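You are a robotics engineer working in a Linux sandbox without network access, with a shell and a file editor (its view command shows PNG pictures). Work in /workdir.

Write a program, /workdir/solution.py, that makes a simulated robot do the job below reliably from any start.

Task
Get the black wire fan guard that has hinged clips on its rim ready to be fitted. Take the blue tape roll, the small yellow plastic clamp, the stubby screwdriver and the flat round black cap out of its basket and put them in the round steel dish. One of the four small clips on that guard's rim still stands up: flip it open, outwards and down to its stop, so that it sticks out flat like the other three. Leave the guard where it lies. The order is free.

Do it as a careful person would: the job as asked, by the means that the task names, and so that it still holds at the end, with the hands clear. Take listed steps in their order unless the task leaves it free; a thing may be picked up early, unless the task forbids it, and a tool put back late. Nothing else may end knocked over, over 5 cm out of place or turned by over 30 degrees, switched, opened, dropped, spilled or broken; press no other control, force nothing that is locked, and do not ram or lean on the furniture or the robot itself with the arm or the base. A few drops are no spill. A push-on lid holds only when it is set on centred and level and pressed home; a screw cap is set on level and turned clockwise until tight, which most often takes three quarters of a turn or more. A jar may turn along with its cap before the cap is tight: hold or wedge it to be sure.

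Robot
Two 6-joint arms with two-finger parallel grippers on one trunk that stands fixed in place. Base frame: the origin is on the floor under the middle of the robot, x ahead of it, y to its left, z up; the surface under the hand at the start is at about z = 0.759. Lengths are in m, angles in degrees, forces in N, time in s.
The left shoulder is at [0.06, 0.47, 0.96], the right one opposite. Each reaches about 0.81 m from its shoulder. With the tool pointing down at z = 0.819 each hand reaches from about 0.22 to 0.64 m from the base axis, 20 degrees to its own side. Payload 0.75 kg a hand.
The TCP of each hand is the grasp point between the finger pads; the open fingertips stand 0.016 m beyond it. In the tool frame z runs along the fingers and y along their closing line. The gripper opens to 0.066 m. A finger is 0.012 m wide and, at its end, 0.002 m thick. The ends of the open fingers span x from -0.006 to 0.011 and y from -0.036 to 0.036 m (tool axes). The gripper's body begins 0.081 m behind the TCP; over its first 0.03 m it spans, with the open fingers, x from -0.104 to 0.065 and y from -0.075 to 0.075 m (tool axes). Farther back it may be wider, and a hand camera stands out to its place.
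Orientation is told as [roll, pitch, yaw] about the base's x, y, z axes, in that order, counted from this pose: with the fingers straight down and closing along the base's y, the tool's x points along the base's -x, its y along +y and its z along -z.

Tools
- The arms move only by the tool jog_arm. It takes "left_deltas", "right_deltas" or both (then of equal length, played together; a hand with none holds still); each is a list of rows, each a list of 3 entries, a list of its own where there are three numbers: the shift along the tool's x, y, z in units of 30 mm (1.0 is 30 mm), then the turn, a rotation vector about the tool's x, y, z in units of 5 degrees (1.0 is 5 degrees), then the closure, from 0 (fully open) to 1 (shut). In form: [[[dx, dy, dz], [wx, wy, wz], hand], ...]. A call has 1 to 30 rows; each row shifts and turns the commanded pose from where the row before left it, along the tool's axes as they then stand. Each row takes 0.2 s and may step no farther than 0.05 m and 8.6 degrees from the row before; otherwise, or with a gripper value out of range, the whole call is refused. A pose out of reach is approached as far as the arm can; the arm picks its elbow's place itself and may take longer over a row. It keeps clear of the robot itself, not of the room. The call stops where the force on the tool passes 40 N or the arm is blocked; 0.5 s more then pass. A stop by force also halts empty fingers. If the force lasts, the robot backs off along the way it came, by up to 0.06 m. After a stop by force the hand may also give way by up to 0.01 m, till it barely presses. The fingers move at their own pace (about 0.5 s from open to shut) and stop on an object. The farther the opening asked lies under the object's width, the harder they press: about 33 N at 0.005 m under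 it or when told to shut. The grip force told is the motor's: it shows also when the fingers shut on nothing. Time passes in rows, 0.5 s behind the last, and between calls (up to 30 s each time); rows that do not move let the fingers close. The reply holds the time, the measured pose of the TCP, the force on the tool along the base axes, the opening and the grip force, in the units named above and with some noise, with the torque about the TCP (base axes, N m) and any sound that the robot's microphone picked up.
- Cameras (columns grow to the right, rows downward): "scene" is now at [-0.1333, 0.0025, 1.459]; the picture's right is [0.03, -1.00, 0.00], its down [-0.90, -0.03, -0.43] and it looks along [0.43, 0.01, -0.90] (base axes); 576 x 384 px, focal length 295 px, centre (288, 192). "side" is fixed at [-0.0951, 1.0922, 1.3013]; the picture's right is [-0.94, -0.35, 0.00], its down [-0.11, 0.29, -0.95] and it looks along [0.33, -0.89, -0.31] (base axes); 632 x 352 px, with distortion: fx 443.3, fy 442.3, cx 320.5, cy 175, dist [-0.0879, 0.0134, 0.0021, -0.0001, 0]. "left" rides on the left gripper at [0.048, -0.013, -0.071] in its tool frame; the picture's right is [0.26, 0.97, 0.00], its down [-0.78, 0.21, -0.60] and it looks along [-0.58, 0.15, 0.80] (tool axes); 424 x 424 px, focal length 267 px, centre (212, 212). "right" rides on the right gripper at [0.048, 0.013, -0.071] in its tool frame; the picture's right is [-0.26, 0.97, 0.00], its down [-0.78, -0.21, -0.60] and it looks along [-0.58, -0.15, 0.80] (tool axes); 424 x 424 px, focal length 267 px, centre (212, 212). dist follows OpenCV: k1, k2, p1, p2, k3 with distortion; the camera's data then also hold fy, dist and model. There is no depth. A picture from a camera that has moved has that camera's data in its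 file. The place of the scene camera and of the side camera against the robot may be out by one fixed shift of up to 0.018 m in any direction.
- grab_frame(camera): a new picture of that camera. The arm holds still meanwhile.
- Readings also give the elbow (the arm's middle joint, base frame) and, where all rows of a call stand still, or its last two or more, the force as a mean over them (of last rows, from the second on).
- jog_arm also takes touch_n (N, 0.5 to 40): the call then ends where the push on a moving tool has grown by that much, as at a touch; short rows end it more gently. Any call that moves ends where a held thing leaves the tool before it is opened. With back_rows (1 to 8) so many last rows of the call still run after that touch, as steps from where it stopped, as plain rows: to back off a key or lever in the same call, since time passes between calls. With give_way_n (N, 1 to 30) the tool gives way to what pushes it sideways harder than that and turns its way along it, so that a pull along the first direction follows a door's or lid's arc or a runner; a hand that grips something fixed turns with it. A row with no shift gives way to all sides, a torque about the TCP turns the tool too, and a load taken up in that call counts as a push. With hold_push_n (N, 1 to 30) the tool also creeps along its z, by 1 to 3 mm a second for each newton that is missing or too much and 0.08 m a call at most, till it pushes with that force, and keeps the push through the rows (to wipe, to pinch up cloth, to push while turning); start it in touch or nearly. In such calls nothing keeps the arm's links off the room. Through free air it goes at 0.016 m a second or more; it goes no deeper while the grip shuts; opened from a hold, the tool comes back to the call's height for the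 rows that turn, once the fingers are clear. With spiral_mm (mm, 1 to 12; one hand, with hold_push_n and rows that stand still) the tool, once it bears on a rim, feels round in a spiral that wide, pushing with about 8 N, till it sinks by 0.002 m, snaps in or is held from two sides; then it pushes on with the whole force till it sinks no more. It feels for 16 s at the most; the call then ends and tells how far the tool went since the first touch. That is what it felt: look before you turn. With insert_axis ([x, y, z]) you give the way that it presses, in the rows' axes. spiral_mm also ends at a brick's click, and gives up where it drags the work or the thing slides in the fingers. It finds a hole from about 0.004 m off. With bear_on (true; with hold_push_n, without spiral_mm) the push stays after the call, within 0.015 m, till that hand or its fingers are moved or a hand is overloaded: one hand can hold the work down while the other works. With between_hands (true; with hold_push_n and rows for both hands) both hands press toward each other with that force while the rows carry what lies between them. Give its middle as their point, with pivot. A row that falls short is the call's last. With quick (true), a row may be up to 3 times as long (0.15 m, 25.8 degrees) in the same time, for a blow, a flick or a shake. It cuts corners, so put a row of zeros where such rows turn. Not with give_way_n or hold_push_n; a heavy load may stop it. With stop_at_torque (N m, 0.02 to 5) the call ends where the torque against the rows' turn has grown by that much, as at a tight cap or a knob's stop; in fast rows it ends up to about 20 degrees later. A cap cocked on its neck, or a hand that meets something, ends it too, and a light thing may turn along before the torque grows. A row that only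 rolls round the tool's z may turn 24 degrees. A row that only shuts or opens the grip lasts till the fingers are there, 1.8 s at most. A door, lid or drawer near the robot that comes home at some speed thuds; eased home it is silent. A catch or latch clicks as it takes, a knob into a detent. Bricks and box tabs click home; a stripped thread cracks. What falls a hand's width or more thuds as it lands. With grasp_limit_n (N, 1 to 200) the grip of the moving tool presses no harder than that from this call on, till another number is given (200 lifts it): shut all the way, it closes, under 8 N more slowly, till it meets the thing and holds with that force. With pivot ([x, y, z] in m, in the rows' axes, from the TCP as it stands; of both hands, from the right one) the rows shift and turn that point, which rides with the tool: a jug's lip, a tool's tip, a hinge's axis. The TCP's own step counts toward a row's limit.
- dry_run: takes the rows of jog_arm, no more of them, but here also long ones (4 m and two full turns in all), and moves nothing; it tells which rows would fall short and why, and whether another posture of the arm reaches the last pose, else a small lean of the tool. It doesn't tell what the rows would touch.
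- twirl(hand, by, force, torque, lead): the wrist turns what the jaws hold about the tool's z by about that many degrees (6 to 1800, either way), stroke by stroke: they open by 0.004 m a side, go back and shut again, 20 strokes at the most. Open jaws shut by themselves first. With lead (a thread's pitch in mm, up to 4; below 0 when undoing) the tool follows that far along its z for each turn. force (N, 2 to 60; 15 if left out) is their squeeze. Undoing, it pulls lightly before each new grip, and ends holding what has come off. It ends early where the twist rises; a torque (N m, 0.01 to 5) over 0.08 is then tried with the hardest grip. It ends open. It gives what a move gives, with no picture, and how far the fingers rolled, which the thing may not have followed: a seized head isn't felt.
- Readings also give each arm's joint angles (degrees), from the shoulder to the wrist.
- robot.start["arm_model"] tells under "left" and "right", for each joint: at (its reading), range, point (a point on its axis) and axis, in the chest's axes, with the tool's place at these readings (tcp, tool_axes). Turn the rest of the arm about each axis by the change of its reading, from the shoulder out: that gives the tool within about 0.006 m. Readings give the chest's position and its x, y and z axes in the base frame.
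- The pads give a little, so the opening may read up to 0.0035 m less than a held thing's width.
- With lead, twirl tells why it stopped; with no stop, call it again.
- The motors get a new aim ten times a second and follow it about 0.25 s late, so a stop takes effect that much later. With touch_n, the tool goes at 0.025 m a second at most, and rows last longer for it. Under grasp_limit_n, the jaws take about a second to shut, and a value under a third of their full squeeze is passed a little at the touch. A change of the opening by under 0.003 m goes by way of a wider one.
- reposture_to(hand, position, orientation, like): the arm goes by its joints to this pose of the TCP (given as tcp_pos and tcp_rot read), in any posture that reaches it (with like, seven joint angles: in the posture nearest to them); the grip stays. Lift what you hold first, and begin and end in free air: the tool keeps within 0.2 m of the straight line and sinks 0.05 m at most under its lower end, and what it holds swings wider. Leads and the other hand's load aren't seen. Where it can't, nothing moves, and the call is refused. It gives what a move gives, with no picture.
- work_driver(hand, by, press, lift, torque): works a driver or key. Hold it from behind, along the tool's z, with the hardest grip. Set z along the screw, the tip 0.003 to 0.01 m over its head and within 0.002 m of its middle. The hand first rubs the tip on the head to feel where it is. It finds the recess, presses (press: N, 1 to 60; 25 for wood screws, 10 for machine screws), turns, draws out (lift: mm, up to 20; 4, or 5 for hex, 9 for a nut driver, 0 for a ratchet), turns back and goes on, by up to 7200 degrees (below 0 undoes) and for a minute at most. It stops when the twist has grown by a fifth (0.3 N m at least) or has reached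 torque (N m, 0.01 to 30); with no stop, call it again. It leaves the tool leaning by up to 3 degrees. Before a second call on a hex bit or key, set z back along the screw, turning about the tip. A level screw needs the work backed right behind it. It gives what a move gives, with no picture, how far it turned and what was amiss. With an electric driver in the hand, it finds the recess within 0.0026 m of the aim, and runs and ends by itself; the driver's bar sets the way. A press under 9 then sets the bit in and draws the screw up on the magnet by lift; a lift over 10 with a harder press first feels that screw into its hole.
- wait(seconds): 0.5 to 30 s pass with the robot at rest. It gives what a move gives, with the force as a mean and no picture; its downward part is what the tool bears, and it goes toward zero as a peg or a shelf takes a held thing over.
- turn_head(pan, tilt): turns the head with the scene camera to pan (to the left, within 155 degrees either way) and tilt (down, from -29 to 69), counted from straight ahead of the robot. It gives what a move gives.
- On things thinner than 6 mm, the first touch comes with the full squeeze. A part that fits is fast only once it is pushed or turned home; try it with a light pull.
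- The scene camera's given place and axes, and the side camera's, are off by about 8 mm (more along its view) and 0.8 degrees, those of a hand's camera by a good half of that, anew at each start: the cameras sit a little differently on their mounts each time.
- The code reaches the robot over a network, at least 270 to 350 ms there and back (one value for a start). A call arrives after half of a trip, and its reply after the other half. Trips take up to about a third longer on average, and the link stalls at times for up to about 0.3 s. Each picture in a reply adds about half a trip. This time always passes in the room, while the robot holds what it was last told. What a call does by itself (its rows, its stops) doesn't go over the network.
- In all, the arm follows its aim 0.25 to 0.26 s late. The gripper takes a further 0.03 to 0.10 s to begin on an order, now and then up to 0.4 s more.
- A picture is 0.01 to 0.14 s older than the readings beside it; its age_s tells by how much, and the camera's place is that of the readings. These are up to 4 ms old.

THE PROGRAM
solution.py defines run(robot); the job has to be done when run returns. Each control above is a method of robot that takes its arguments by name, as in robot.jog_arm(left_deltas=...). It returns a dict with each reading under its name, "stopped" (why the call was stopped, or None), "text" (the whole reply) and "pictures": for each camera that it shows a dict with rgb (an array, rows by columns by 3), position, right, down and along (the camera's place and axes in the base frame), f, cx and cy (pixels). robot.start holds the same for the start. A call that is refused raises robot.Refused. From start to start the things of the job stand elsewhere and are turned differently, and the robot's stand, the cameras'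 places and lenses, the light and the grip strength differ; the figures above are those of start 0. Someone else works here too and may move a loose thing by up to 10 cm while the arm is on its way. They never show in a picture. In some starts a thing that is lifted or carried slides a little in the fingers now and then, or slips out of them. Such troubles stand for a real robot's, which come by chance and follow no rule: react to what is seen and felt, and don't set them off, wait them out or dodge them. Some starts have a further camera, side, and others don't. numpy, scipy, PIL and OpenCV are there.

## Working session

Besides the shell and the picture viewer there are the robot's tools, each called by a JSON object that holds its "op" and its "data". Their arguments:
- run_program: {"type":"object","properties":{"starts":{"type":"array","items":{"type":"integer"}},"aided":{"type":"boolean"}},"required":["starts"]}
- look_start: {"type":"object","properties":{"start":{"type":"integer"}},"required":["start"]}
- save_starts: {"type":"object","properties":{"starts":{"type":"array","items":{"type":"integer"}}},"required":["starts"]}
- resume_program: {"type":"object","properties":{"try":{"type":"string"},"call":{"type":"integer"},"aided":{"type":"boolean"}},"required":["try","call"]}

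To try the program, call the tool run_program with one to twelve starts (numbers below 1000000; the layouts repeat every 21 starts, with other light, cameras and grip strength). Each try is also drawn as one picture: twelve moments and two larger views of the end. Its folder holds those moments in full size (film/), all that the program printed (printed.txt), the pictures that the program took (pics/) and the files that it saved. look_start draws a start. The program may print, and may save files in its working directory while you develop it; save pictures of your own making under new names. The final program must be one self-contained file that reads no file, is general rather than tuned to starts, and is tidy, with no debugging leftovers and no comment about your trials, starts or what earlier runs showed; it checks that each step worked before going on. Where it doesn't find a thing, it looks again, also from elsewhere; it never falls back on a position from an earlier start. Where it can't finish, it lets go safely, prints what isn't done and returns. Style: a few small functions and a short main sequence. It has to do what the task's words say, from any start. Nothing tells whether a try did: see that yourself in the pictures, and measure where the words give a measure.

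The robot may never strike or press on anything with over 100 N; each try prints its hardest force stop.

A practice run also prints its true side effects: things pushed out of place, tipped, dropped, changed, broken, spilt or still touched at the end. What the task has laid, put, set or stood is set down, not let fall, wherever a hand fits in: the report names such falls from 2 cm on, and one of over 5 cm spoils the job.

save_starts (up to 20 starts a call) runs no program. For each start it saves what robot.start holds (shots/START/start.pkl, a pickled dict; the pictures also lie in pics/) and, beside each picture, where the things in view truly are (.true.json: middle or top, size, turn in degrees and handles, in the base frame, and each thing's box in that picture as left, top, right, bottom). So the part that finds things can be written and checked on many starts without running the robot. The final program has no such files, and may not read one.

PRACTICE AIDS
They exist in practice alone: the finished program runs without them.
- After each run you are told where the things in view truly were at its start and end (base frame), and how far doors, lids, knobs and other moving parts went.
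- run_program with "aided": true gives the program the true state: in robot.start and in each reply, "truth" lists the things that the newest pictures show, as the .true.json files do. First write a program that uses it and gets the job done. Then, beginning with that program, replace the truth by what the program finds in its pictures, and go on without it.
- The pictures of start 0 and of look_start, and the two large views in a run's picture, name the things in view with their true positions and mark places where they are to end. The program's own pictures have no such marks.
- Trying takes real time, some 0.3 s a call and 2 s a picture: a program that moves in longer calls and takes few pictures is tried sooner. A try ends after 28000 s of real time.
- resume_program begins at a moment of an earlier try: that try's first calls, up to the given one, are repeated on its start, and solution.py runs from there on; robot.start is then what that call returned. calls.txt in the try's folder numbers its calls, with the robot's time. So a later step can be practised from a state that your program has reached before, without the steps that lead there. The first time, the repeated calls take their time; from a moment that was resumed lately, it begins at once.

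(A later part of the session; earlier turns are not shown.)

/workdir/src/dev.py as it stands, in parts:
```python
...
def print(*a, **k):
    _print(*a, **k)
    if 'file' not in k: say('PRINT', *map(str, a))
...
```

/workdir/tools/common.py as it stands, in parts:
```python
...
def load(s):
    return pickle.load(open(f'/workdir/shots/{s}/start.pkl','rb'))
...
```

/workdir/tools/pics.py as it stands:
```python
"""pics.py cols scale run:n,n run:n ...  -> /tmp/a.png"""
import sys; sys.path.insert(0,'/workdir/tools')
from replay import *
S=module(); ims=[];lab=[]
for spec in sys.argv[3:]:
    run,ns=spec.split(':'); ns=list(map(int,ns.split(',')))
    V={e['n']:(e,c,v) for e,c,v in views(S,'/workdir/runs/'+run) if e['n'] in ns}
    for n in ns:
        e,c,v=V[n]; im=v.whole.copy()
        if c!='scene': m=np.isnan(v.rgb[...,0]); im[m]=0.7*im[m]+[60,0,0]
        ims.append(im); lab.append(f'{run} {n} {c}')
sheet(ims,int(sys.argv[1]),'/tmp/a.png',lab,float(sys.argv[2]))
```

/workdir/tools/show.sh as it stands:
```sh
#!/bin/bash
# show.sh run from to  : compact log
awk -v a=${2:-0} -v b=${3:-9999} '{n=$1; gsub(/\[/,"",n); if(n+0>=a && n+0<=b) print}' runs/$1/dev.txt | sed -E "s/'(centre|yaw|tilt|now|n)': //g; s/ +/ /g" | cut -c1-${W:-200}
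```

```bash
cd /workdir && W=190 tools/show.sh 010_start9 114 190
```

```text
[114 216s] dish ([ 0.465 -0.093] 0.6636) [-1. -2.] {[0.471, -0.093, 0.78], 120.0, 0, 114}
[114 216s] seek black cap [ 0.465 -0.093 0. ] 0.064 -> ([ 0.4898 -0.081 0. ] 0.6658) {[0.497, -0.08, 0.777], -102.0, 0, 114}
[114 216s] seek yellow clamp [ 0.465 -0.093 0. ] 0.064 -> ([ 0.431 -0.1118 1.5208] 0.8156) {[0.436, -0.112, 0.776], -92.0, 0, 114}
[114 216s] PLAN stubby screwdriver (left (0.0 0.0) [0.408 0.2104 0. ] [ 0.322 -0.0065 4.7124]) (0.3628 8.1746 0.1394)
[115 221s] mv r [ 0.28 -0.52 0.979 -0. 0. ] err [-2.8 -0.1 -0.4] [-0.2 1.1] gap 0.066 0.1 F (2.4 2.0 -7.1) elb 125
[116 225s] mv l [0.408 0.21 0.83 0. 0. ] err [ 2.4 1.1 -5. ] [ 0.5 -0.8] gap 0.066 0.0 F (-14.4 11.7 0.0) elb 92
[117 225s] seek stubby screwdriver [0.408 0.2104 0. ] 0.05 -> ([0.41 0.2112 0. ] 0.8751) {[0.441, 0.209, 0.779], 0.0, 0, 117}
[118 228s] mv l [0.41 0.211 0.803 0. 0. ] err [ 0.9 -0.6 0.6] [ 0.1 -0.2] gap 0.053 0.0 F (3.8 -2.3 6.4) elb 93
[119 229s] mv l [0.41 0.211 0.789 0. 0. ] err [-0. 0.2 0.3] [-0.1 0.2] gap 0.053 0.1 F (4.0 -2.5 5.6) elb 95
[120 231s] mv l [0.41 0.211 0.777 0. 0. ] err [-0.7 0.6 -0.4] [-0.1 0. ] gap 0.053 0.1 F (3.9 -4.7 4.7) elb 95
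[121 232s] mv l [0.41 0.211 0.771 0. 0. ] err [-0.9 1.2 -1.4] [-0. -0.1] gap 0.053 0.0 F (-11.7 10.6 4.4) elb 95
[122 234s] mv l [0.41 0.211 0.767 0. 0. ] err [ 0.1 0.5 -0.8] [-0. 0.] gap 0.053 0.1 F (-10.4 8.3 4.0) elb 95
[122 234s] lower left -0.8
[123 236s] grip left 0.0 0.0326
[124 238s] mv l [ 0.411 0.212 0.832 -0.002 0.006] err [-1.1 0.4 -2.3] [-0.3 -0.1] gap 0.0326 33.1 F (0.1 -0.4 -10.8) elb 93
[125 241s] STOPPED stopped in row 14 (left hand): the held thing left the tool; the commanded pose is now the measured one | time_s: 241.3;left_tcp_pos: [0.3466, 0.0295, 0.8331];left_tcp_rot
[125 241s] PRINT Trouble: the left arm stopped: stopped in row 14 (left hand): the held thing left the tool; the commanded pose is now the measured one
[126 243s] grip left 0.007 0.0061
[127 245s] mv l [ 0.337 0.034 0.83 -1.305 -0.023] err [ 0.7 -0.4 12.6] [0.3 0.9] gap 0.0061 0.1 F (-2.9 3.5 -8.5) elb 65
[128 249s] mv l [0.28 0.52 0.979 0. 0. ] err [-6. -0.2 2.2] [0.5 1.2] gap 0.0656 0.0 F (0.8 -1.2 -10.8) elb 125
[130 251s] dish ([ 0.458 -0.092] 0.5155) [108. -92.] {[0.471, -0.093, 0.78], 120.0, 0, 130}
[130 251s] clips [140. 346. 256. 66.]
[130 251s] CHART True (0.5603 0.5155) [0.406 0.18 ] [ 0.458 -0.092] {[0.411, 0.179, 0.784], 0.0, 0, 130} {[0.471, -0.093, 0.78], 120.0, 0, 130}
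[131 257s] mv r [0.261 0.021 0.92 0.832 0. ] err [ 1.6 -0.9 -10.4] [-0.2 -1.4] gap 0.066 0.1 F (-8.2 -21.0 -3.3) elb 52
[133 260s] mv r [ 0.356 -0.023 0.9 1.332 0. ] err [ 1.2 0.1 -2.3] [-0.1 -0.1] gap 0.066 0.0 F (-13.3 -18.5 -2.9) elb 52
[134 260s] rings 448 [-1.034 -0.2846 0.6137 1.3805 -0.21 ]
[134 260s] rings 448 [-0.0001 -0.0026 -0.0002 -0.0006 -0.0008]
[134 260s] CAL right [ 0.0475 0.0155 -0.0726] [-0.2442 -0.6951] [-0.0077 0.0001 -0.0014]
[135 263s] mv r [ 0.393 -0.154 0.9 0.76 0. ] err [-2.1 0.8 -0.4] [0. 0.1] gap 0.066 0.2 F (12.9 13.3 -0.8) elb 82
[136 263s] dish ([ 0.466 -0.093] 0.6172) [ 8. -1.] {[0.471, -0.093, 0.78], 120.0, 0, 136}
[136 263s] seek black cap [ 0.466 -0.093 0. ] 0.064 -> ([ 0.4908 -0.081 0. ] 0.5969) {[0.497, -0.08, 0.777], -102.0, 0, 136}
[136 263s] seek yellow clamp [ 0.466 -0.093 0. ] 0.064 -> ([ 0.432 -0.111 1.4708] 0.8362) {[0.436, -0.112, 0.776], -92.0, 0, 136}
[136 263s] seek stubby screwdriver [ 0.466 -0.093 0. ] 0.064 -> ([ 0.4648 -0.0278 3.2416] 0.2706) {[0.403, 0.176, 0.777], -161.0, 44, 136}
[136 263s] seek tape roll [ 0.466 -0.093 0. ] 0.064 -> ([ 0.468 -0.035 0. ] 0.0443) {[0.361, 0.209, 0.773], -90.0, 2, 136}
[137 268s] mv r [ 0.28 -0.52 0.979 -0. 0. ] err [-1. -2. 2.2] [0.1 1. ] gap 0.066 0.0 F (1.9 1.7 -7.8) elb 124
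[138 272s] mv l [ 0.389 0.224 0.96 -1.198 0. ] err [ 1.9 1.5 -7.5] [-0.2 -0.7] gap 0.0656 0.0 F (-13.6 12.0 -5.4) elb 87
[140 276s] mv l [ 0.365 0.188 0.94 -0.198 0. ] err [ 0. 0.3 -0.6] [ 0.2 -0.1] gap 0.0656 0.1 F (4.6 -2.8 7.1) elb 89
[141 276s] rings 446 [-2.7911 3.4395 1.2166 -0.8774 -0.1695]
[141 276s] rings 446 [-0.0029 0.0102 0.0026 -0.0036 0.0006]
[141 276s] CAL left [ 0.0503 -0.0117 -0.078 ] [ 0.2813 -1.2075] [-0.0117 0.004 0.0011]
[141 276s] seek tape roll [0.406 0.18 0. ] 0.16 -> ([0.356 0.2088 0. ] 0.8293) {[0.361, 0.209, 0.773], -90.0, 2, 141}
[141 276s] seek stubby screwdriver [0.406 0.18 0. ] 0.16 -> ([0.4128 0.1832 0.1618] 0.7368) {[0.403, 0.176, 0.777], -161.0, 44, 141}
[141 276s] PLAN stubby screwdriver (left (0.0 0.2) [0.4128 0.1832 0.1618] [ 0.336 -0.019 4.7124]) (1.2598 8.2243 0.4071)
[142 279s] mv l [0.401 0.181 0.83 0.162 0.2 ] err [-0.3 0.3 0.3] [ 0.2 -0. ] gap 0.0656 0.1 F (4.0 -2.5 6.4) elb 97
[143 279s] seek stubby screwdriver [0.4128 0.1832 0.1618] 0.05 -> ([0.4204 0.1868 3.3034] 0.7426) {[0.403, 0.176, 0.777], -161.0, 44, 143}
[143 279s] PLAN stubby screwdriver (left (3.1416 0.2) [0.4204 0.1868 3.3034] [ 0.3485 -0.044 8.3776]) (0.7466 8.6059 0.4048)
[144 282s] mv l [0.409 0.185 0.83 0.162 0.2 ] err [-1.7 1.5 -2.1] [ 0.1 -0.4] gap 0.0656 0.1 F (-11.4 9.8 2.3) elb 97
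[145 282s] seek stubby screwdriver [0.4204 0.1868 3.3034] 0.05 -> ([0.4196 0.1872 3.3534] 0.7668) {[0.403, 0.176, 0.777], -161.0, 44, 145}
[146 285s] mv l [0.42 0.187 0.804 6.495 0.2 ] err [-0.1 -1.2 0. ] [-0.3 0. ] gap 0.0527 0.1 F (-13.0 10.3 4.1) elb 95
[147 286s] mv l [0.42 0.187 0.79 6.495 0.2 ] err [ 2.6 -0.9 1.6] [0.2 0.2] gap 0.0527 0.2 F (3.3 -4.3 6.8) elb 96
[148 288s] mv l [0.42 0.187 0.778 6.495 0.2 ] err [ 2.5 -1. 0.8] [0.3 0.2] gap 0.0527 0.1 F (3.9 -2.9 5.4) elb 96
[149 290s] mv l [0.42 0.187 0.772 6.495 0.2 ] err [ 1.8 -0.9 -0.3] [0.1 0.1] gap 0.0527 0.1 F (2.5 -0.7 5.4) elb 96
[150 291s] mv l [0.42 0.187 0.768 6.495 0.2 ] err [ 1.7 -1.3 0.7] [0.1 0.2] gap 0.0527 0.0 F (4.4 -3.7 5.9) elb 96
[150 291s] lower left 0.7
[151 293s] grip left 0.0 0.033
[152 295s] mv l [0.421 0.186 0.832 0.213 0.205] err [-0.5 0.4 -1.6] [0.2 0.1] gap 0.034 33.1 F (-1.3 2.2 -10.8) elb 94
[153 298s] mv l [ 0.348 -0.044 0.832 -1.047 0.2 ] err [ 4. 3.1 -1. ] [-0. -0.2] gap 0.0337 32.7 F (-14.6 27.0 -0.8) elb 53
[154 300s] mv l [ 0.348 -0.044 0.8 11.519 0.2 ] err [ 6. -4.2 14.5] [-0.7 1.7] gap 0.0337 33.3 F (8.2 -9.0 12.5) elb 54
[155 302s] mv l [ 0.348 -0.044 0.786 11.519 0.2 ] err [-6.8 0.4 -9.5] [ 0. -1.] gap 0.0296 22.5 F (-9.2 14.8 4.7) elb 56
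[156 304s] mv l [ 0.348 -0.044 0.774 11.519 0.2 ] err [-5.3 -2.1 -5. ] [ 0.6 -0.4] gap 0.0292 32.0 F (-4.3 4.4 6.5) elb 56
[157 305s] mv l [ 0.348 -0.044 0.768 11.519 0.2 ] err [-5.7 -2. -4.4] [ 0.6 -0.5] gap 0.0292 32.3 F (4.1 -7.0 7.6) elb 56
[158 307s] mv l [ 0.348 -0.044 0.764 11.519 0.2 ] err [-5.4 -2. -1.5] [ 0.4 -0.3] gap 0.0292 32.1 F (6.3 -13.0 -1.3) elb 56
[159 308s] mv l [ 0.348 -0.044 0.76 11.519 0.2 ] err [-5.2 -2.1 2.4] [ 0.4 -0.2] gap 0.0292 32.3 F (-3.4 4.8 16.1) elb 56
[160 310s] mv l [ 0.348 -0.044 0.756 11.519 0.2 ] err [-5.2 -2.1 6.4] [ 0.4 -0.2] gap 0.0292 32.7 F (-3.6 6.2 17.4) elb 56
[161 311s] mv l [ 0.348 -0.044 0.762 11.519 0.2 ] err [-5.2 -2.2 0.1] [ 0.5 -0.2] gap 0.0292 32.3 F (-14.0 23.3 10.9) elb 56
[161 311s] lower left -1.6
[162 313s] grip left 0.0362 0.036
[163 316s] mv l [ 0.343 -0.047 0.83 -1.041 0.201] err [ -5.8 3.9 -16. ] [ 0.5 -2. ] gap 0.036 0.1 F (-2.1 4.9 -8.7) elb 54
[163 316s] PLAN stubby screwdriver (right (3.1416 0.2) [ 0.3485 -0.044 8.3776] [ 0.4439 -0.0633 4.4506]) (1.3503 1.8112 1.483)
[164 321s] mv l [0.28 0.52 0.979 0. 0. ] err [-0.2 -2.2 -4.7] [-0.3 -0.2] gap 0.066 0.1 F (-11.0 -3.8 -6.7) elb 124
[165 326s] mv r [ 0.342 -0.034 0.83 -1.047 0.2 ] err [-1.1 -3.9 -9.5] [-0.1 0.3] gap 0.066 0.1 F (-9.6 -18.1 0.8) elb 61
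[166 326s] seek stubby screwdriver [ 0.3485 -0.044 8.3776] 0.05 -> ([ 0.3405 -0.042 8.5894] 0.8515) {[0.326, -0.023, 0.773], 137.0, 78, 166}
[166 326s] PLAN stubby screwdriver (right (3.1416 0.2) [ 0.3405 -0.042 8.5894] [ 0.4439 -0.0633 4.4506]) (0.6306 1.8112 1.483)
[167 328s] mv r [ 0.332 -0.033 0.83 -0.835 0.2 ] err [ 1.3 0.3 -2.7] [0.1 0.1] gap 0.066 0.0 F (11.4 19.7 -3.5) elb 65
[168 328s] seek stubby screwdriver [ 0.3405 -0.042 8.5894] 0.05 -> ([ 0.3405 -0.042 8.5394] 0.8663) {[0.326, -0.023, 0.773], 137.0, 78, 168}
[169 331s] mv r [ 0.34 -0.042 0.8 11.681 0.2 ] err [ 0.9 -0.1 0.2] [ 0. -0.] gap 0.053 0.0 F (1.3 2.8 4.7) elb 68
[170 333s] mv r [ 0.34 -0.042 0.786 11.681 0.2 ] err [0.3 0.1 0.6] [-0.1 0. ] gap 0.053 0.0 F (1.4 2.4 5.0) elb 68
[171 334s] mv r [ 0.34 -0.042 0.774 11.681 0.2 ] err [0.3 0.8 0.5] [-0.1 0. ] gap 0.053 0.0 F (0.7 2.5 4.3) elb 68
[172 336s] mv r [ 0.34 -0.042 0.768 11.681 0.2 ] err [0.2 0.7 0.4] [-0.2 0.1] gap 0.053 0.1 F (1.9 2.3 5.8) elb 68
[173 337s] mv r [ 0.34 -0.042 0.764 11.681 0.2 ] err [2.2 0.5 2.4] [-0.3 0.1] gap 0.0527 0.0 F (2.2 0.7 5.8) elb 69
[173 337s] lower right 2.4
[174 339s] grip right 0.0 0.0303
[175 341s] mv r [ 0.342 -0.042 0.832 -0.88 0.201] err [ 1.1 0.5 -2.5] [-0. 0.1] gap 0.0303 32.6 F (-0.5 0.1 -8.3) elb 65
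[176 346s] mv r [ 0.444 -0.063 0.832 1.309 0.2 ] err [-1.4 -0.2 1.9] [-0.1 0.4] gap 0.0303 32.9 F (-15.5 -13.4 0.2) elb 67
[177 346s] dish ([ 0.466 -0.097] 0.4758) [ 0. -4.] {[0.471, -0.093, 0.78], 120.0, 0, 177}
[178 348s] mv r [ 0.444 -0.067 0.814 7.592 0.2 ] err [0.7 0.3 0.1] [-0.1 -0.1] gap 0.0303 33.0 F (1.8 2.3 4.2) elb 68
[179 350s] mv r [ 0.444 -0.067 0.8 7.592 0.2 ] err [-0.6 0.9 0. ] [ 0.2 -0. ] gap 0.0303 33.0 F (2.9 1.5 4.6) elb 69
[180 351s] mv r [ 0.444 -0.067 0.788 7.592 0.2 ] err [-0.4 0.5 -0.5] [ 0.2 -0.1] gap 0.0303 32.6 F (1.6 2.7 3.3) elb 69
[181 353s] mv r [ 0.444 -0.067 0.782 7.592 0.2 ] err [-0.3 0.7 0.5] [ 0.1 -0.1] gap 0.0303 32.7 F (2.4 2.9 4.3) elb 69
[182 354s] mv r [ 0.444 -0.067 0.778 7.592 0.2 ] err [-0.3 0.6 0.3] [ 0.2 -0.1] gap 0.0303 32.7 F (0.5 1.5 6.9) elb 69
[183 355s] mv r [ 0.444 -0.067 0.774 7.592 0.2 ] err [0.1 1.1 4.1] [0.2 0.1] gap 0.0303 33.0 F (2.1 2.8 10.5) elb 69
[184 357s] mv r [ 0.444 -0.067 0.778 7.592 0.2 ] err [-1.4 -0.4 0.4] [ 0.1 -0.2] gap 0.0303 33.3 F (6.4 6.8 -7.3) elb 70
[184 357s] lower right 0.1
[185 359s] grip right 0.0373 0.0374
[186 361s] mv r [ 0.442 -0.068 0.83 1.313 0.195] err [ 1.7 0.2 -1.1] [-0. -0.1] gap 0.0374 0.1 F (0.4 -0.2 -7.9) elb 67
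[187 363s] mv r [ 0.393 -0.164 0.9 0.743 0. ] err [-1. 1.5 4.2] [0.4 0.8] gap 0.066 0.0 F (5.4 6.4 -5.2) elb 84
[188 363s] dish ([ 0.465 -0.093] 0.6272) [-1. 4.] {[0.471, -0.093, 0.78], 120.0, 0, 188}
[188 363s] seek black cap [ 0.465 -0.093 0. ] 0.064 -> ([ 0.491 -0.081 0. ] 0.6407) {[0.497, -0.08, 0.777], -102.0, 0, 188}
[188 363s] seek yellow clamp [ 0.465 -0.093 0. ] 0.064 -> ([ 0.4282 -0.111 1.0972] 0.5021) {[0.435, -0.113, 0.776], -94.0, 0, 188}
[188 363s] seek stubby screwdriver [ 0.465 -0.093 0. ] 0.064 -> ([ 0.4426 -0.0702 4.4506] 0.6481) {[0.444, -0.096, 0.788], -96.0, 79, 188}
[188 363s] PLAN tape roll (left (3.1416 0.0) [0.356 0.2088 2.3562] [ 0.3355 -0.019 7.5922]) (0.0024 9.3515 0.1803)
[189 368s] mv r [ 0.28 -0.52 0.979 -0. 0. ] err [-1.7 -0.6 3.6] [0. 0.8] gap 0.066 0.0 F (1.9 0.4 -7.7) elb 124
[190 372s] mv l [ 0.339 0.192 0.83 -0.785 0. ] err [ 0.8 3.4 -3.1] [ 0.2 -0.6] gap 0.066 0.0 F (-11.4 11.9 1.0) elb 104
```

View /workdir/runs/010_start9/film.png

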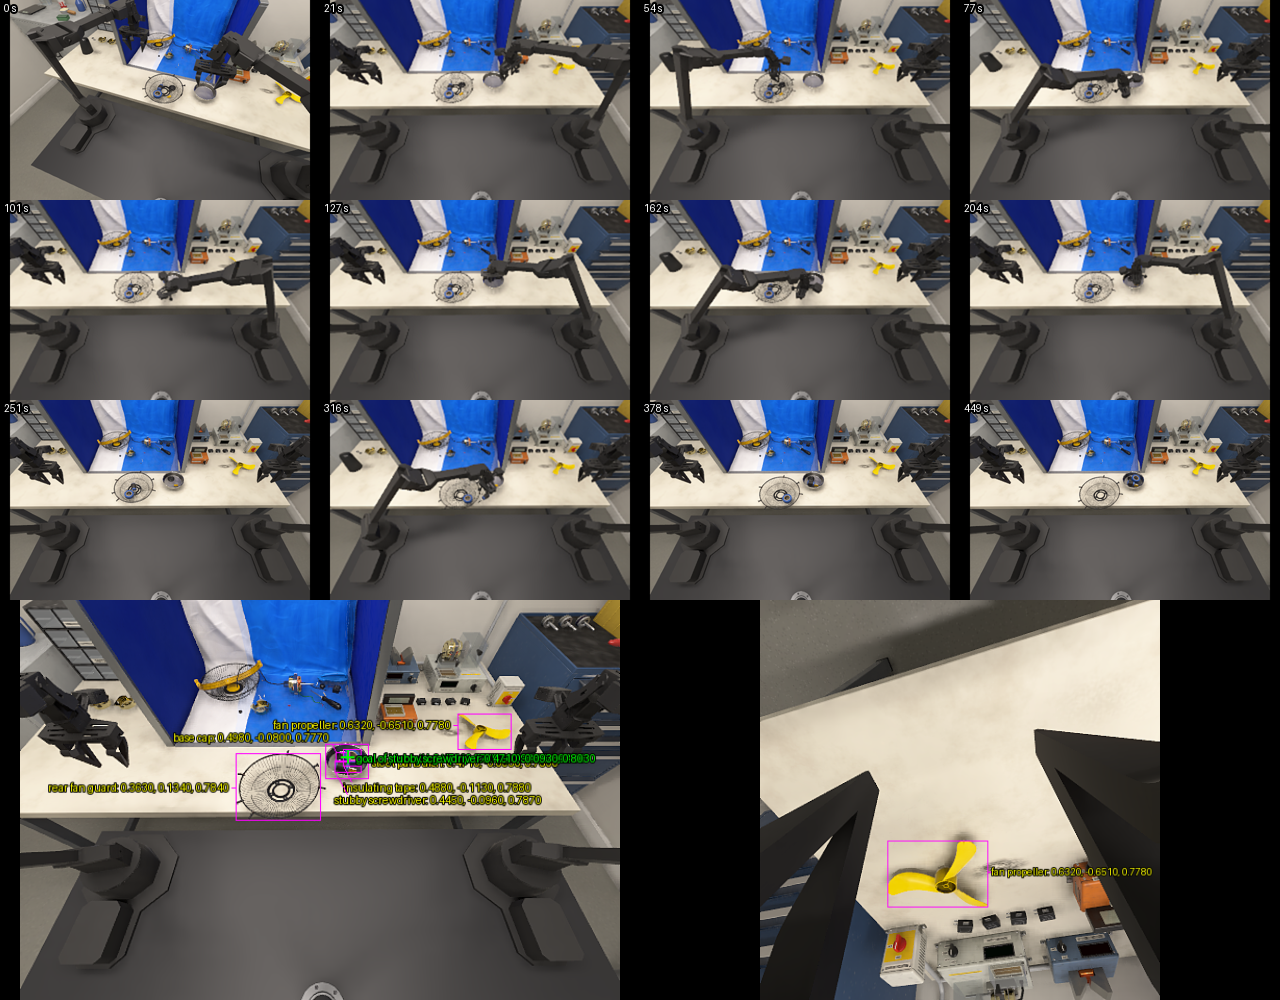

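```bash
cd /workdir && W=170 tools/show.sh 010_start16 196 245; echo; cat runs/009_start12/printed.txt | cut -c1-200 | head -50; cat src/exp2.py
```

```text
[196 369s] seek stubby screwdriver [ 0.317 -0.0695 5.236 ] 0.05 -> ([ 0.3346 -0.0807 5.3478] 0.9058) {[0.346, -0.082, 0.775], -54.0, 0, 196}
[196 369s] PLAN stubby screwdriver (right (3.1416 0.0) [ 0.3346 -0.0807 5.3478] [ 0.454 -0.159 4.7124]) (0.1792 1.3664 0.7205)
[197 372s] mv r [ 0.335 -0.081 0.83 2.206 0. ] err [-0.9 -0.4 -4.3] [ 0.2 -0.2] gap 0.0656 0.0 F (-9.9 -13.8 -0.7) elb 80
[198 372s] seek stubby screwdriver [ 0.3346 -0.0807 5.3478] 0.05 -> ([ 0.3346 -0.0807 5.3478] 0.9118) {[0.346, -0.082, 0.775], -54.0, 0, 198}
[199 375s] mv r [ 0.335 -0.081 0.799 8.489 0. ] err [0.7 0.7 2.7] [0. 0.2] gap 0.0526 0.1 F (1.3 3.4 4.9) elb 82
[200 376s] mv r [ 0.335 -0.081 0.785 8.489 0. ] err [-0.7 -0.4 -1.8] [0. 0.] gap 0.0526 0.1 F (-2.9 -6.5 3.2) elb 83
[201 378s] mv r [ 0.335 -0.081 0.773 8.489 0. ] err [0.7 1.3 1.1] [-0.1 -0.1] gap 0.0526 0.1 F (-3.8 -7.8 4.2) elb 83
[202 379s] mv r [ 0.335 -0.081 0.767 8.489 0. ] err [-0.2 0.8 -0.3] [-0.1 -0. ] gap 0.0526 0.1 F (2.0 3.7 4.7) elb 83
[203 380s] mv r [ 0.335 -0.081 0.763 8.489 0. ] err [0.4 1.8 0. ] [-0.2 -0. ] gap 0.0526 0.1 F (-5.5 -7.8 3.9) elb 83
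[203 380s] lower right 0.0
[204 382s] grip right 0.0 0.0328
[205 384s] mv r [ 0.335 -0.079 0.832 2.204 0.002] err [-1.9 -1. -2.9] [-0.1 -0.1] gap 0.0337 32.9 F (0.9 2.7 -9.5) elb 80
[206 386s] mv r [ 0.454 -0.159 0.832 1.571 0. ] err [-21.5 15.7 -1. ] [0.2 0.6] gap 0.0337 32.4 F (-29.1 -10.7 -0.2) elb 75
[207 386s] dish ([ 0.493 -0.197] 0.2595) [ 13. -15.] {[0.499, -0.18, 0.78], 173.0, 0, 207}
[208 389s] STOPPED stopped in row 5 (right hand): the force on the tool passed its limit at 40 N (the readings are from after the stop); the commanded pose is now the mea
[208 389s] PRINT Trouble: the right arm stopped: stopped in row 5 (right hand): the force on the tool passed its limit at 40 N (the readings are from after the stop); the
[209 390s] mv r [ 0.438 -0.143 0.832 1.581 0.027] err [-1.8 -1. -1.9] [ 0.5 -0. ] gap 0.0334 32.6 F (15.9 15.0 -4.9) elb 77
[210 392s] mv r [ 0.335 -0.081 0.832 2.206 0. ] err [ 3.5 -3.2 0.3] [-0.2 -0.5] gap 0.0334 33.6 F (10.4 14.4 -6.5) elb 81
[211 394s] mv r [ 0.335 -0.081 0.799 8.489 0. ] err [-1.2 3.9 6.1] [0.4 0.2] gap 0.0334 33.3 F (-0.7 1.7 8.1) elb 82
[212 396s] mv r [ 0.335 -0.081 0.785 8.489 0. ] err [1. 0.7 1.5] [-0.2 0. ] gap 0.033 33.5 F (1.7 4.3 8.6) elb 82
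[213 397s] mv r [ 0.335 -0.081 0.773 8.489 0. ] err [ 0.5 -0.2 1.9] [-0.2 0. ] gap 0.033 33.1 F (2.4 4.7 7.9) elb 83
[214 399s] mv r [ 0.335 -0.081 0.767 8.489 0. ] err [-0.1 -0.4 0.1] [-0.2 -0.1] gap 0.033 33.1 F (2.3 3.9 6.4) elb 83
[215 400s] mv r [ 0.335 -0.081 0.763 8.489 0. ] err [-0.1 -0.1 1.6] [-0.1 -0.1] gap 0.033 32.8 F (-2.8 -1.0 9.5) elb 83
[216 401s] mv r [ 0.335 -0.081 0.759 8.489 0. ] err [-0.4 0.6 3.5] [-0.3 0.1] gap 0.0328 32.9 F (-1.9 2.0 11.7) elb 83
[217 402s] mv r [ 0.335 -0.081 0.762 8.489 0. ] err [-0.4 0.4 -0.1] [-0.3 0.1] gap 0.0328 33.4 F (-2.4 0.3 6.6) elb 83
[217 402s] lower right -0.5
[218 404s] grip right 0.0398 0.0398
[219 406s] mv r [ 0.334 -0.082 0.83 2.207 -0.002] err [ 0.1 -1.3 -4.6] [-0. -0.4] gap 0.0396 0.0 F (-0.5 0.0 -9.2) elb 81
[220 410s] mv r [ 0.28 -0.52 0.979 -0. 0. ] err [-3.3 1.7 0.6] [-0.5 0.7] gap 0.0658 0.0 F (2.9 1.5 -9.5) elb 130
[222 412s] dish ([ 0.504 -0.194] 0.5124) [ 154. -194.] {[0.499, -0.18, 0.78], 173.0, 0, 222}
[222 412s] clips [143. 259. 349. 69.]
[222 412s] CHART True (0.4148 0.5124) [0.402 0.17 ] [ 0.504 -0.194] {[0.408, 0.181, 0.784], 2.0, 0, 222} {[0.499, -0.18, 0.78], 173.0, 0, 222}
[223 418s] mv r [0.257 0.011 0.92 0.83 0. ] err [ -1.3 -4.8 -11.7] [-0.1 -1.5] gap 0.0658 0.1 F (-8.0 -25.0 -3.6) elb 54
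[225 420s] mv r [ 0.352 -0.033 0.9 1.33 0. ] err [-1.7 2.3 1.9] [0.2 0. ] gap 0.0658 0.1 F (-11.8 -18.2 -2.8) elb 54
[226 420s] rings 429 [-1.6017 8.4874 2.2184 4.5647 0.9326]
[226 420s] rings 429 [0.0007 0.0114 0.0015 0.0021 0.0036]
[226 420s] CAL right [ 0.0487 0.0069 -0.066 ] [1.3455 2.8856] [ 0.0177 -0.0184 0.0047]
[227 424s] mv r [ 0.454 -0.225 0.9 0.556 0. ] err [ 0.1 0.4 -0.3] [-0. 0.3] gap 0.0658 0.0 F (-12.9 -8.0 -0.6) elb 85
[228 424s] dish ([ 0.506 -0.19 ] 0.7212) [2. 4.] {[0.499, -0.18, 0.78], 173.0, 0, 228}
[228 424s] seek black cap [ 0.506 -0.19 0. ] 0.064 -> ([ 0.5168 -0.1632 0. ] 0.7823) {[0.512, -0.154, 0.777], -125.0, 0, 228}
[228 424s] seek yellow clamp [ 0.506 -0.19 0. ] 0.064 -> ([ 0.4812 -0.2228 5.0742] 0.8811) {[0.473, -0.211, 0.777], -71.0, 0, 228}
[228 424s] seek stubby screwdriver [ 0.506 -0.19 0. ] 0.064 -> ([ 0.458 -0.156 3.6652] 0.1192) {[0.347, -0.083, 0.775], -58.0, 0, 228}
[228 424s] seek tape roll [ 0.506 -0.19 0. ] 0.064 -> ([ 0.454 -0.176 0. ] 0.0394) {[0.357, 0.209, 0.773], -88.0, 2, 228}
[229 429s] mv r [ 0.28 -0.52 0.979 -0. 0. ] err [0.4 0.1 3. ] [0.2 1. ] gap 0.0658 0.1 F (12.3 0.4 2.1) elb 129
[230 432s] mv l [ 0.386 0.215 0.96 -1.22 0. ] err [ 1.7 3.7 -3. ] [ 0.5 -0.5] gap 0.066 0.1 F (-12.2 11.7 -4.9) elb 89
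[232 436s] mv l [ 0.362 0.179 0.94 -0.22 0. ] err [-0.7 -0.9 1.9] [-0.3 -0. ] gap 0.066 0.1 F (3.3 -2.0 7.1) elb 89
[233 436s] rings 380 [ 1.427 2.2534 2.5405 -0.52 0.3263]
[233 436s] rings 381 [ 0.0338 0.0572 0.0268 -0.0063 0.0039]
[233 436s] CAL left [ 0.0473 -0.0155 -0.0716] [ 2.2748 -0.0552] [-0.0029 0.0047 0.0015]
[233 436s] seek tape roll [0.402 0.17 0. ] 0.16 -> ([0.3512 0.2008 0. ] 0.8247) {[0.357, 0.209, 0.773], -88.0, 2, 233}
[233 436s] seek stubby screwdriver [0.402 0.17 0. ] 0.16 -> ([0.392 0.206 0.15 ] 0.4004) {[0.347, -0.083, 0.775], -58.0, 0, 233}
[234 439s] mv l [ 0.384 0.212 0.836 -0.672 0. ] err [ 0.2 -3.2 0.2] [-0. 0.3] gap 0.066 0.1 F (2.5 -2.7 6.7) elb 100
[235 439s] seek stubby screwdriver [0.392 0.206 0.15 ] 0.04 -> ([0.39 0.2104 0.15 ] 0.4156) {[0.347, -0.083, 0.775], -58.0, 0, 235}
[235 439s] seek stubby screwdriver [0.402 0.17 0. ] 0.16 -> ([0.3672 0.1632 5.0742] 0.4618) {[0.347, -0.083, 0.775], -58.0, 0, 235}
[236 441s] mv l [ 0.36 0.17 0.836 -0.785 0. ] err [-2. 1.5 -0.3] [ 0.1 -0.2] gap 0.066 0.0 F (-11.3 12.6 1.4) elb 98
[237 441s] seek stubby screwdriver [0.3672 0.1632 5.0742] 0.04 -> ([0.3652 0.1664 5.0742] 0.4312) {[0.347, -0.083, 0.775], -58.0, 0, 237}
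[237 441s] PLAN stubby screwdriver (left (0.0 0.2) [0.3652 0.1664 5.0742] [ 0.3915 -0.035 4.9742]) (1.2895 9.5857 1.5593)
[238 444s] mv l [ 0.361 0.178 0.83 -1.209 0.2 ] err [1.6 1. 1.9] [0.2 0. ] gap 0.066 0.1 F (11.3 -12.6 -3.3) elb 109
[239 444s] seek stubby screwdriver [0.3652 0.1664 5.0742] 0.05 -> ([0.3748 0.1604 8.4776] 0.4427) {[0.347, -0.083, 0.775], -58.0, 0, 239}
[239 444s] PLAN stubby screwdriver (left (3.1416 0.4) [0.3748 0.1604 8.4776] [ 0.4165 -0.06 8.6394]) (1.556 8.9278 1.5257)
[240 447s] mv l [ 0.361 0.18 0.83 -0.947 0.4 ] err [ 1.2 -0.2 0.9] [-0.3 0.1] gap 0.066 0.0 F (13.1 -9.9 -5.1) elb 120
[241 447s] seek stubby screwdriver [0.3748 0.1604 8.4776] 0.05 -> ([0.4024 0.2064 9.263 ] 0.4676) {[0.347, -0.083, 0.775], -58.0, 0, 241}
[241 447s] PLAN stubby screwdriver (left (3.1416 0.4) [0.4024 0.2064 9.263 ] [ 0.4165 -0.06 8.6394]) (2.8551 8.9278 1.5257)
[242 451s] mv l [ 0.379 0.21 0.83 -0.162 0.4 ] err [ 0.3 0.8 -2.4] [ 0.1 -0.1] gap 0.066 0.0 F (-8.9 10.4 2.3) elb 119
[243 451s] seek stubby screwdriver [0.4024 0.2064 9.263 ] 0.05 -> ([0.3976 0.2028 9.113 ] 0.4098) {[0.347, -0.083, 0.775], -58.0, 0, 243}
[243 451s] PRINT Trouble: the stubby screwdriver is not where it was
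[244 456s] mv l [0.28 0.52 0.979 0. 0. ] err [ 0.2 -4.7 0.1] [-0.1 0.7] gap 0.066 0.0 F (0.4 -1.6 -8.4) elb 126

[0.4151, 0.2567, 0.7844] 0.0342 29.1 None [([0.44, 0.259, 0.779], 1.0, 0)]
[0.4108, 0.258, 0.7894] 0.0339 29.0 None [([0.434, 0.26, 0.78], 2.0, 8)]
[0.4083, 0.2583, 0.7978] 0.0336 28.6 None [([0.432, 0.26, 0.788], 2.0, 8)]
[0.4069, 0.2579, 0.8078] 0.0336 28.2 None [([0.429, 0.26, 0.786], 4.0, 20)]
[0.4042, 0.2576, 0.8171] 0.0336 29.0 None [([0.426, 0.26, 0.795], 4.0, 20)]
[0.4021, 0.2577, 0.826] 0.0336 29.5 None [([0.424, 0.26, 0.804], 4.0, 20)]
[0.3997, 0.258, 0.836] 0.0336 28.8 None [([0.421, 0.26, 0.814], 4.0, 20)]
[0.3968, 0.2584, 0.8438] 0.0336 29.0 None [([0.418, 0.26, 0.822], 4.0, 20)]
def run(robot):
    global REC
    robot = REC = Rec(robot)
    rng = np.random.default_rng(0); out = []
    L, R = Arm(robot, 'left'), Arm(robot, 'right')
    R.move([(np.array([0.28, -0.42, 0.95]), attitude(0.3))])
    lag0 = np.radians([[0.2, 1.65, 0.15, -0.1, 0.35, 0.25], [-0.15, -0.3, -0.6, -0.4, -0.05, -0.1]])
    for k in range(24):
        p = np.array([rng.uniform(0.28, 0.42), rng.uniform(0.0, 0.27), rng.uniform(0.85, 0.88)]); A = attitude(rng.uniform(-1.2, 0.3))
        def mv(kind, path, **kw):
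            L.lag = lag0.copy(); q0, c0, w0 = L.joints.copy(), L.command.copy(), L.way.copy()
            L.move(path, free=False, **kw)
            out.append(dict(kind=kind, q0=q0, c0=c0, w0=w0, q=L.joints.copy(), c=L.command.copy(), w=L.way.copy(), goal=path[-1][0], p=L.pose()[0]))
        mv('long', [(p + [0, 0, 0.04], A)], rest=k % 2 * 2)
        mv('down', [(p + [0, 0, 0.02], A)], step=0.007, rest=k % 2 * 2)
        mv('small', [(L.pose()[0] + rng.uniform(-0.003, 0.003, 3), A)], rest=1 + k % 2 * 2)
        mv('down2', [(p, A)], step=0.007, rest=k % 2 * 2)
        q0 = L.joints.copy(); L.play([], 3); out[-1]['creep'] = L.joints - q0
    _pk.dump(out, open('mv.pkl', 'wb'))
```

```bash
cd /workdir && W=170 tools/show.sh 010_start5 57 125 | grep -v " mv "
```

```text
[57 113s] dish ([ 0.408 -0.085] 0.0343) [-1. 19.] {[0.42, -0.202, 0.78], 166.0, 0, 57}
[57 113s] PRINT Trouble: the dish is not where it was
[66 129s] lower right 0.0
[67 131s] grip right 0.0552 0.0554
[71 139s] dish ([ 0.412 -0.202] 0.562) [ 62. -202.] {[0.42, -0.202, 0.78], 166.0, 0, 71}
[71 139s] clips [255. 139. 345. 65.]
[71 139s] CHART True (0.6968 0.562) [0.352 0.182] [ 0.412 -0.202] {[0.361, 0.176, 0.784], -1.0, 0, 71} {[0.42, -0.202, 0.78], 166.0, 0, 71}
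[75 148s] rings 360 [ 3.9412 -2.6337 -0.5143 -4.4485 0.6914]
[75 148s] rings 360 [ 0.0051 0.0049 0.0012 -0.001 0.0026]
[75 148s] CAL right [ 0.0441 0.0103 -0.0636] [-0.6093 -3.6605] [-0.0363 0.007 -0.0036]
[77 152s] dish ([ 0.401 -0.196] 0.4899) [-11. 6.] {[0.42, -0.202, 0.78], 166.0, 0, 77}
[77 152s] seek black cap [ 0.401 -0.196 0. ] 0.064 -> ([ 0.445 -0.15 0. ] 0.0338) {[0.306, -0.02, 0.763], -91.0, 0, 77}
[77 152s] seek yellow clamp [ 0.401 -0.196 0. ] 0.064 -> ([ 0.339 -0.21 0. ] 0.0) {[0.32, 0.126, 0.767], -46.0, 3, 77}
[77 152s] seek stubby screwdriver [ 0.401 -0.196 0. ] 0.064 -> ([ 0.351 -0.164 3.927] 0.1251) {[0.391, 0.206, 0.779], -1.0, 0, 77}
[77 152s] seek tape roll [ 0.401 -0.196 0. ] 0.064 -> ([ 0.351 -0.192 0. ] 0.0473) {[0.311, 0.207, 0.773], -91.0, 2, 77}
[82 163s] rings 399 [ 3.4547 0.6875 2.8192 1.2695 -0.6879]
[82 163s] rings 399 [ 0.011 0.002 0.004 0.0026 -0.0006]
[82 163s] CAL left [ 0.0425 -0.0171 -0.0712] [ 0.9343 -1.716 ] [-0.0127 0.0161 0.0003]
[82 163s] seek tape roll [0.352 0.182 0. ] 0.16 -> ([0.3024 0.214 0. ] 0.7846) {[0.311, 0.207, 0.773], -91.0, 2, 82}
[82 163s] seek stubby screwdriver [0.352 0.182 0. ] 0.16 -> ([ 0.3568 0.2144 -0.05 ] 0.8299) {[0.391, 0.206, 0.779], -1.0, 0, 82}
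[82 163s] seek yellow clamp [0.352 0.182 0. ] 0.16 -> ([0.31 0.1332 5.3978] 0.7923) {[0.32, 0.126, 0.767], -46.0, 3, 82}
[82 163s] seek black cap [0.352 0.182 0. ] 0.16 -> ([0.216 0.184 0. ] 0.2089) {[0.306, -0.02, 0.763], -91.0, 0, 82}
[82 163s] seek black cap [0.352 0.182 0. ] 0.16 -> ([0.372 0.182 0. ] 0.1612) {[0.306, -0.02, 0.763], -91.0, 0, 82}
[85 171s] seek black cap [ 0.4233 -0.0798 0. ] 0.16 -> ([ 0.3013 -0.0178 0. ] 0.1854) {[0.306, -0.02, 0.763], -91.0, 0, 85}
[87 175s] seek black cap [ 0.4233 -0.0798 0. ] 0.16 -> ([0.3953 0.0642 0. ] 0.0631) {[0.306, -0.02, 0.763], -91.0, 0, 87}
[90 183s] seek black cap [0.352 0.182 0. ] 0.16 -> ([0.372 0.184 0. ] 0.1594) {[0.306, -0.02, 0.763], -91.0, 0, 90}
[92 187s] seek black cap [0.352 0.182 0. ] 0.16 -> ([0.216 0.18 0. ] 0.1755) {[0.306, -0.02, 0.763], -91.0, 0, 92}
[95 194s] seek black cap [ 0.401 -0.196 0. ] 0.16 -> ([ 0.453 -0.134 0. ] 0.0556) {[0.306, -0.02, 0.763], -91.0, 0, 95}
[97 198s] seek black cap [ 0.401 -0.196 0. ] 0.16 -> ([ 0.361 -0.224 0. ] 0.0846) {[0.306, -0.02, 0.763], -91.0, 0, 97}
[100 207s] seek black cap [0.4233 0.0702 0. ] 0.16 -> ([0.3733 0.1982 0. ] 0.2369) {[0.306, -0.02, 0.763], -91.0, 0, 100}
[102 210s] seek black cap [0.4233 0.0702 0. ] 0.16 -> ([ 0.3973 -0.0018 0. ] 0.1604) {[0.306, -0.02, 0.763], -91.0, 0, 102}
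[105 218s] seek black cap [ 0.4233 -0.2298 0. ] 0.16 -> ([ 0.5793 -0.2158 0. ] 0.0788) {[0.306, -0.02, 0.763], -91.0, 0, 105}
[107 221s] seek black cap [ 0.4233 -0.2298 0. ] 0.16 -> ([ 0.4713 -0.1818 0. ] 0.0655) {[0.306, -0.02, 0.763], -91.0, 0, 107}
[110 228s] seek black cap [0.4233 0.2702 0. ] 0.16 -> ([0.3693 0.1822 0. ] 0.145) {[0.306, -0.02, 0.763], -91.0, 0, 110}
[112 232s] seek black cap [0.4233 0.2702 0. ] 0.16 -> ([0.3893 0.2262 0. ] 0.1447) {[0.306, -0.02, 0.763], -91.0, 0, 112}
[115 238s] seek black cap [ 0.4233 -0.4298 0. ] 0.16 -> ([ 0.3453 -0.3578 0. ] 0.0) {[0.306, -0.02, 0.763], -91.0, 0, 115}
[117 242s] seek black cap [ 0.4233 -0.4298 0. ] 0.16 -> ([ 0.5093 -0.3058 0. ] 0.0) {[0.306, -0.02, 0.763], -91.0, 0, 117}
[117 242s] PLAN yellow clamp (left (0.0 0.2) [0.31 0.1332 5.3978] [ 0.364 -0.0195 4.945 ]) (0.3275 6.5692 0.4744)
[120 249s] seek yellow clamp [0.31 0.1332 5.3978] 0.05 -> ([0.3112 0.136 5.4978] 0.9056) {[0.32, 0.126, 0.767], -46.0, 3, 120}
```

```bash
cd /workdir && export OMP_NUM_THREADS=1 && python3 tools/pics.py 4 0.75 010_start5:46,85,87,102 010_start16:207,235,237,241
```

```text
(no output)
```

View /tmp/a.png

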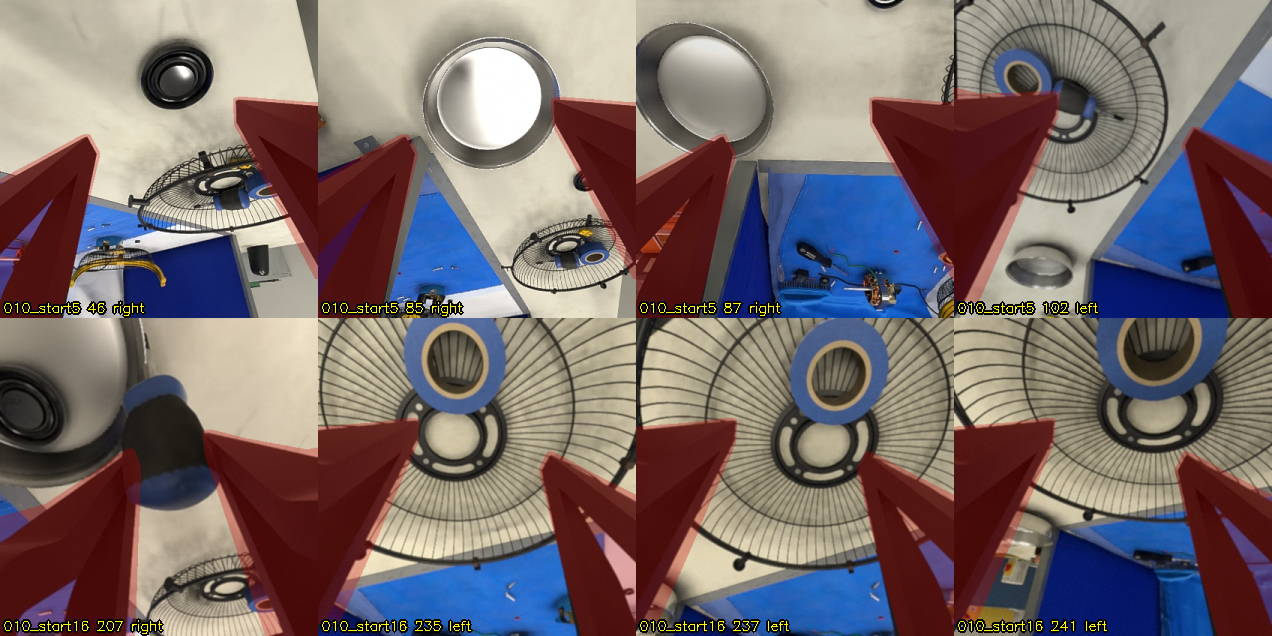

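```bash
cd /workdir && export OMP_NUM_THREADS=1 && cat > tools/inhand.py <<'EOF'
import sys,pickle,glob,numpy as np
for p in sys.argv[1:]:
  for run in sorted(glob.glob(f'/workdir/runs/{p}')):
    D=pickle.load(open(run+'/log.pkl','rb')); out=[]
    for e in D['log']:
        if 'put' in e['why']:
            for k in ('stubby screwdriver','insulating tape','base cap','plain yoke clamp'):
                t=e['truth'][k]
                if t['n']==e['n'] and t['centre'][2]>0.805: out.append(f"{k.split()[-1][:5]} z{t['centre'][2]*1e3:.0f} t{t['tilt']}")
    print(run.split('/')[-1],' | '.join(out))
EOF
python3 tools/inhand.py '008_*' '010_*'; grep -h "grip . *[a-z]* 0.0 0.03\|left the tool" runs/010_start*/dev.txt | head -0; python3 - <<'EOF'
import json,glob
t=json.load(open(glob.glob('/workdir/shots/0/pics/*scene.true.json')[0]))
for x in (t if isinstance(t,list) else t.get('things',t)):
    if 'screwd' in str(x): print(x)
EOF
for s in 1 3 4 5 7 9 10 11 13 14 15 16; do echo -n "$s: "; grep " mv " runs/010_start$s/dev.txt | grep -E "gap 0.0(29|3[0-5])[0-9]* [1-4][0-9]" | sed -E 's/.*gap ([0-9.]+) ([0-9.]+) F.*/\1/' | uniq | tr '\n' ' '; echo; done
```

```text
008_start0 cap z826 t0 | clamp z819 t2 | screw z843 t0 | tape z836 t1
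008_start12 cap z825 t3 | clamp z818 t2 | tape z826 t0
008_start18 cap z830 t2 | clamp z825 t1 | screw z842 t19 | tape z828 t2
008_start2 cap z816 t2 | clamp z826 t1 | screw z845 t17 | tape z833 t1
008_start6 cap z824 t1 | clamp z825 t3 | screw z842 t0 | tape z834 t7
008_start8 cap z829 t1 | clamp z830 t1 | screw z848 t2 | tape z843 t4
010_start1 cap z827 t0 | cap z826 t1 | clamp z827 t0 | screw z845 t1 | tape z840 t2
010_start10 cap z835 t2 | clamp z821 t3 | screw z848 t6 | tape z841 t2
010_start11 cap z821 t1 | clamp z828 t1 | screw z845 t2 | tape z839 t2
010_start13 cap z829 t1 | clamp z813 t4 | screw z835 t3 | tape z839 t1
010_start14 cap z826 t1 | cap z834 t1 | clamp z830 t1 | screw z845 t1 | tape z844 t1
010_start15 cap z833 t0 | clamp z831 t0 | screw z844 t1 | tape z839 t0
010_start16 cap z825 t1 | cap z824 t0 | clamp z825 t1 | screw z820 t49 | tape z841 t1 | tape z840 t5
010_start3 cap z831 t1 | clamp z832 t1 | screw z847 t2 | tape z842 t1
010_start4 cap z830 t1 | clamp z817 t1 | screw z849 t2 | tape z841 t2
010_start5 cap z830 t1 | clamp z836 t1 | screw z850 t4 | tape z839 t2
010_start7 cap z831 t0 | clamp z831 t1 | screw z850 t4 | tape z840 t1
010_start9 cap z827 t0 | clamp z831 t0 | screw z843 t79 | tape z841 t1
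{'name': 'stubby screwdriver', 'centre': [0.39, 0.26, 0.779], 'size': [0.095, 0.036, 0.033], 'yaw': 0.0, 'tilt': 0, 'foot_top_z': [0.763, 0.796], 'handles': [[0.364, 0.26, 0.779]], 'box': [202, 113, 216, 138]}
1: 0.0338 0.033 0.0328 
3: 0.0338 0.0335 
4: 0.0337 0.0326 0.0322 
5: 0.0333 0.0337 
7: 0.0338 0.032 
9: 0.0326 0.034 0.0337 0.0296 0.0292 0.0303 
10: 0.033 0.0336 
11: 0.0314 0.0337 
13: 0.0331 
14: 0.0336 0.0342 0.0345 0.0342 
15: 0.0338 0.0342 
16: 0.0334 0.033 0.0337 0.0334 0.033 0.0328 
```

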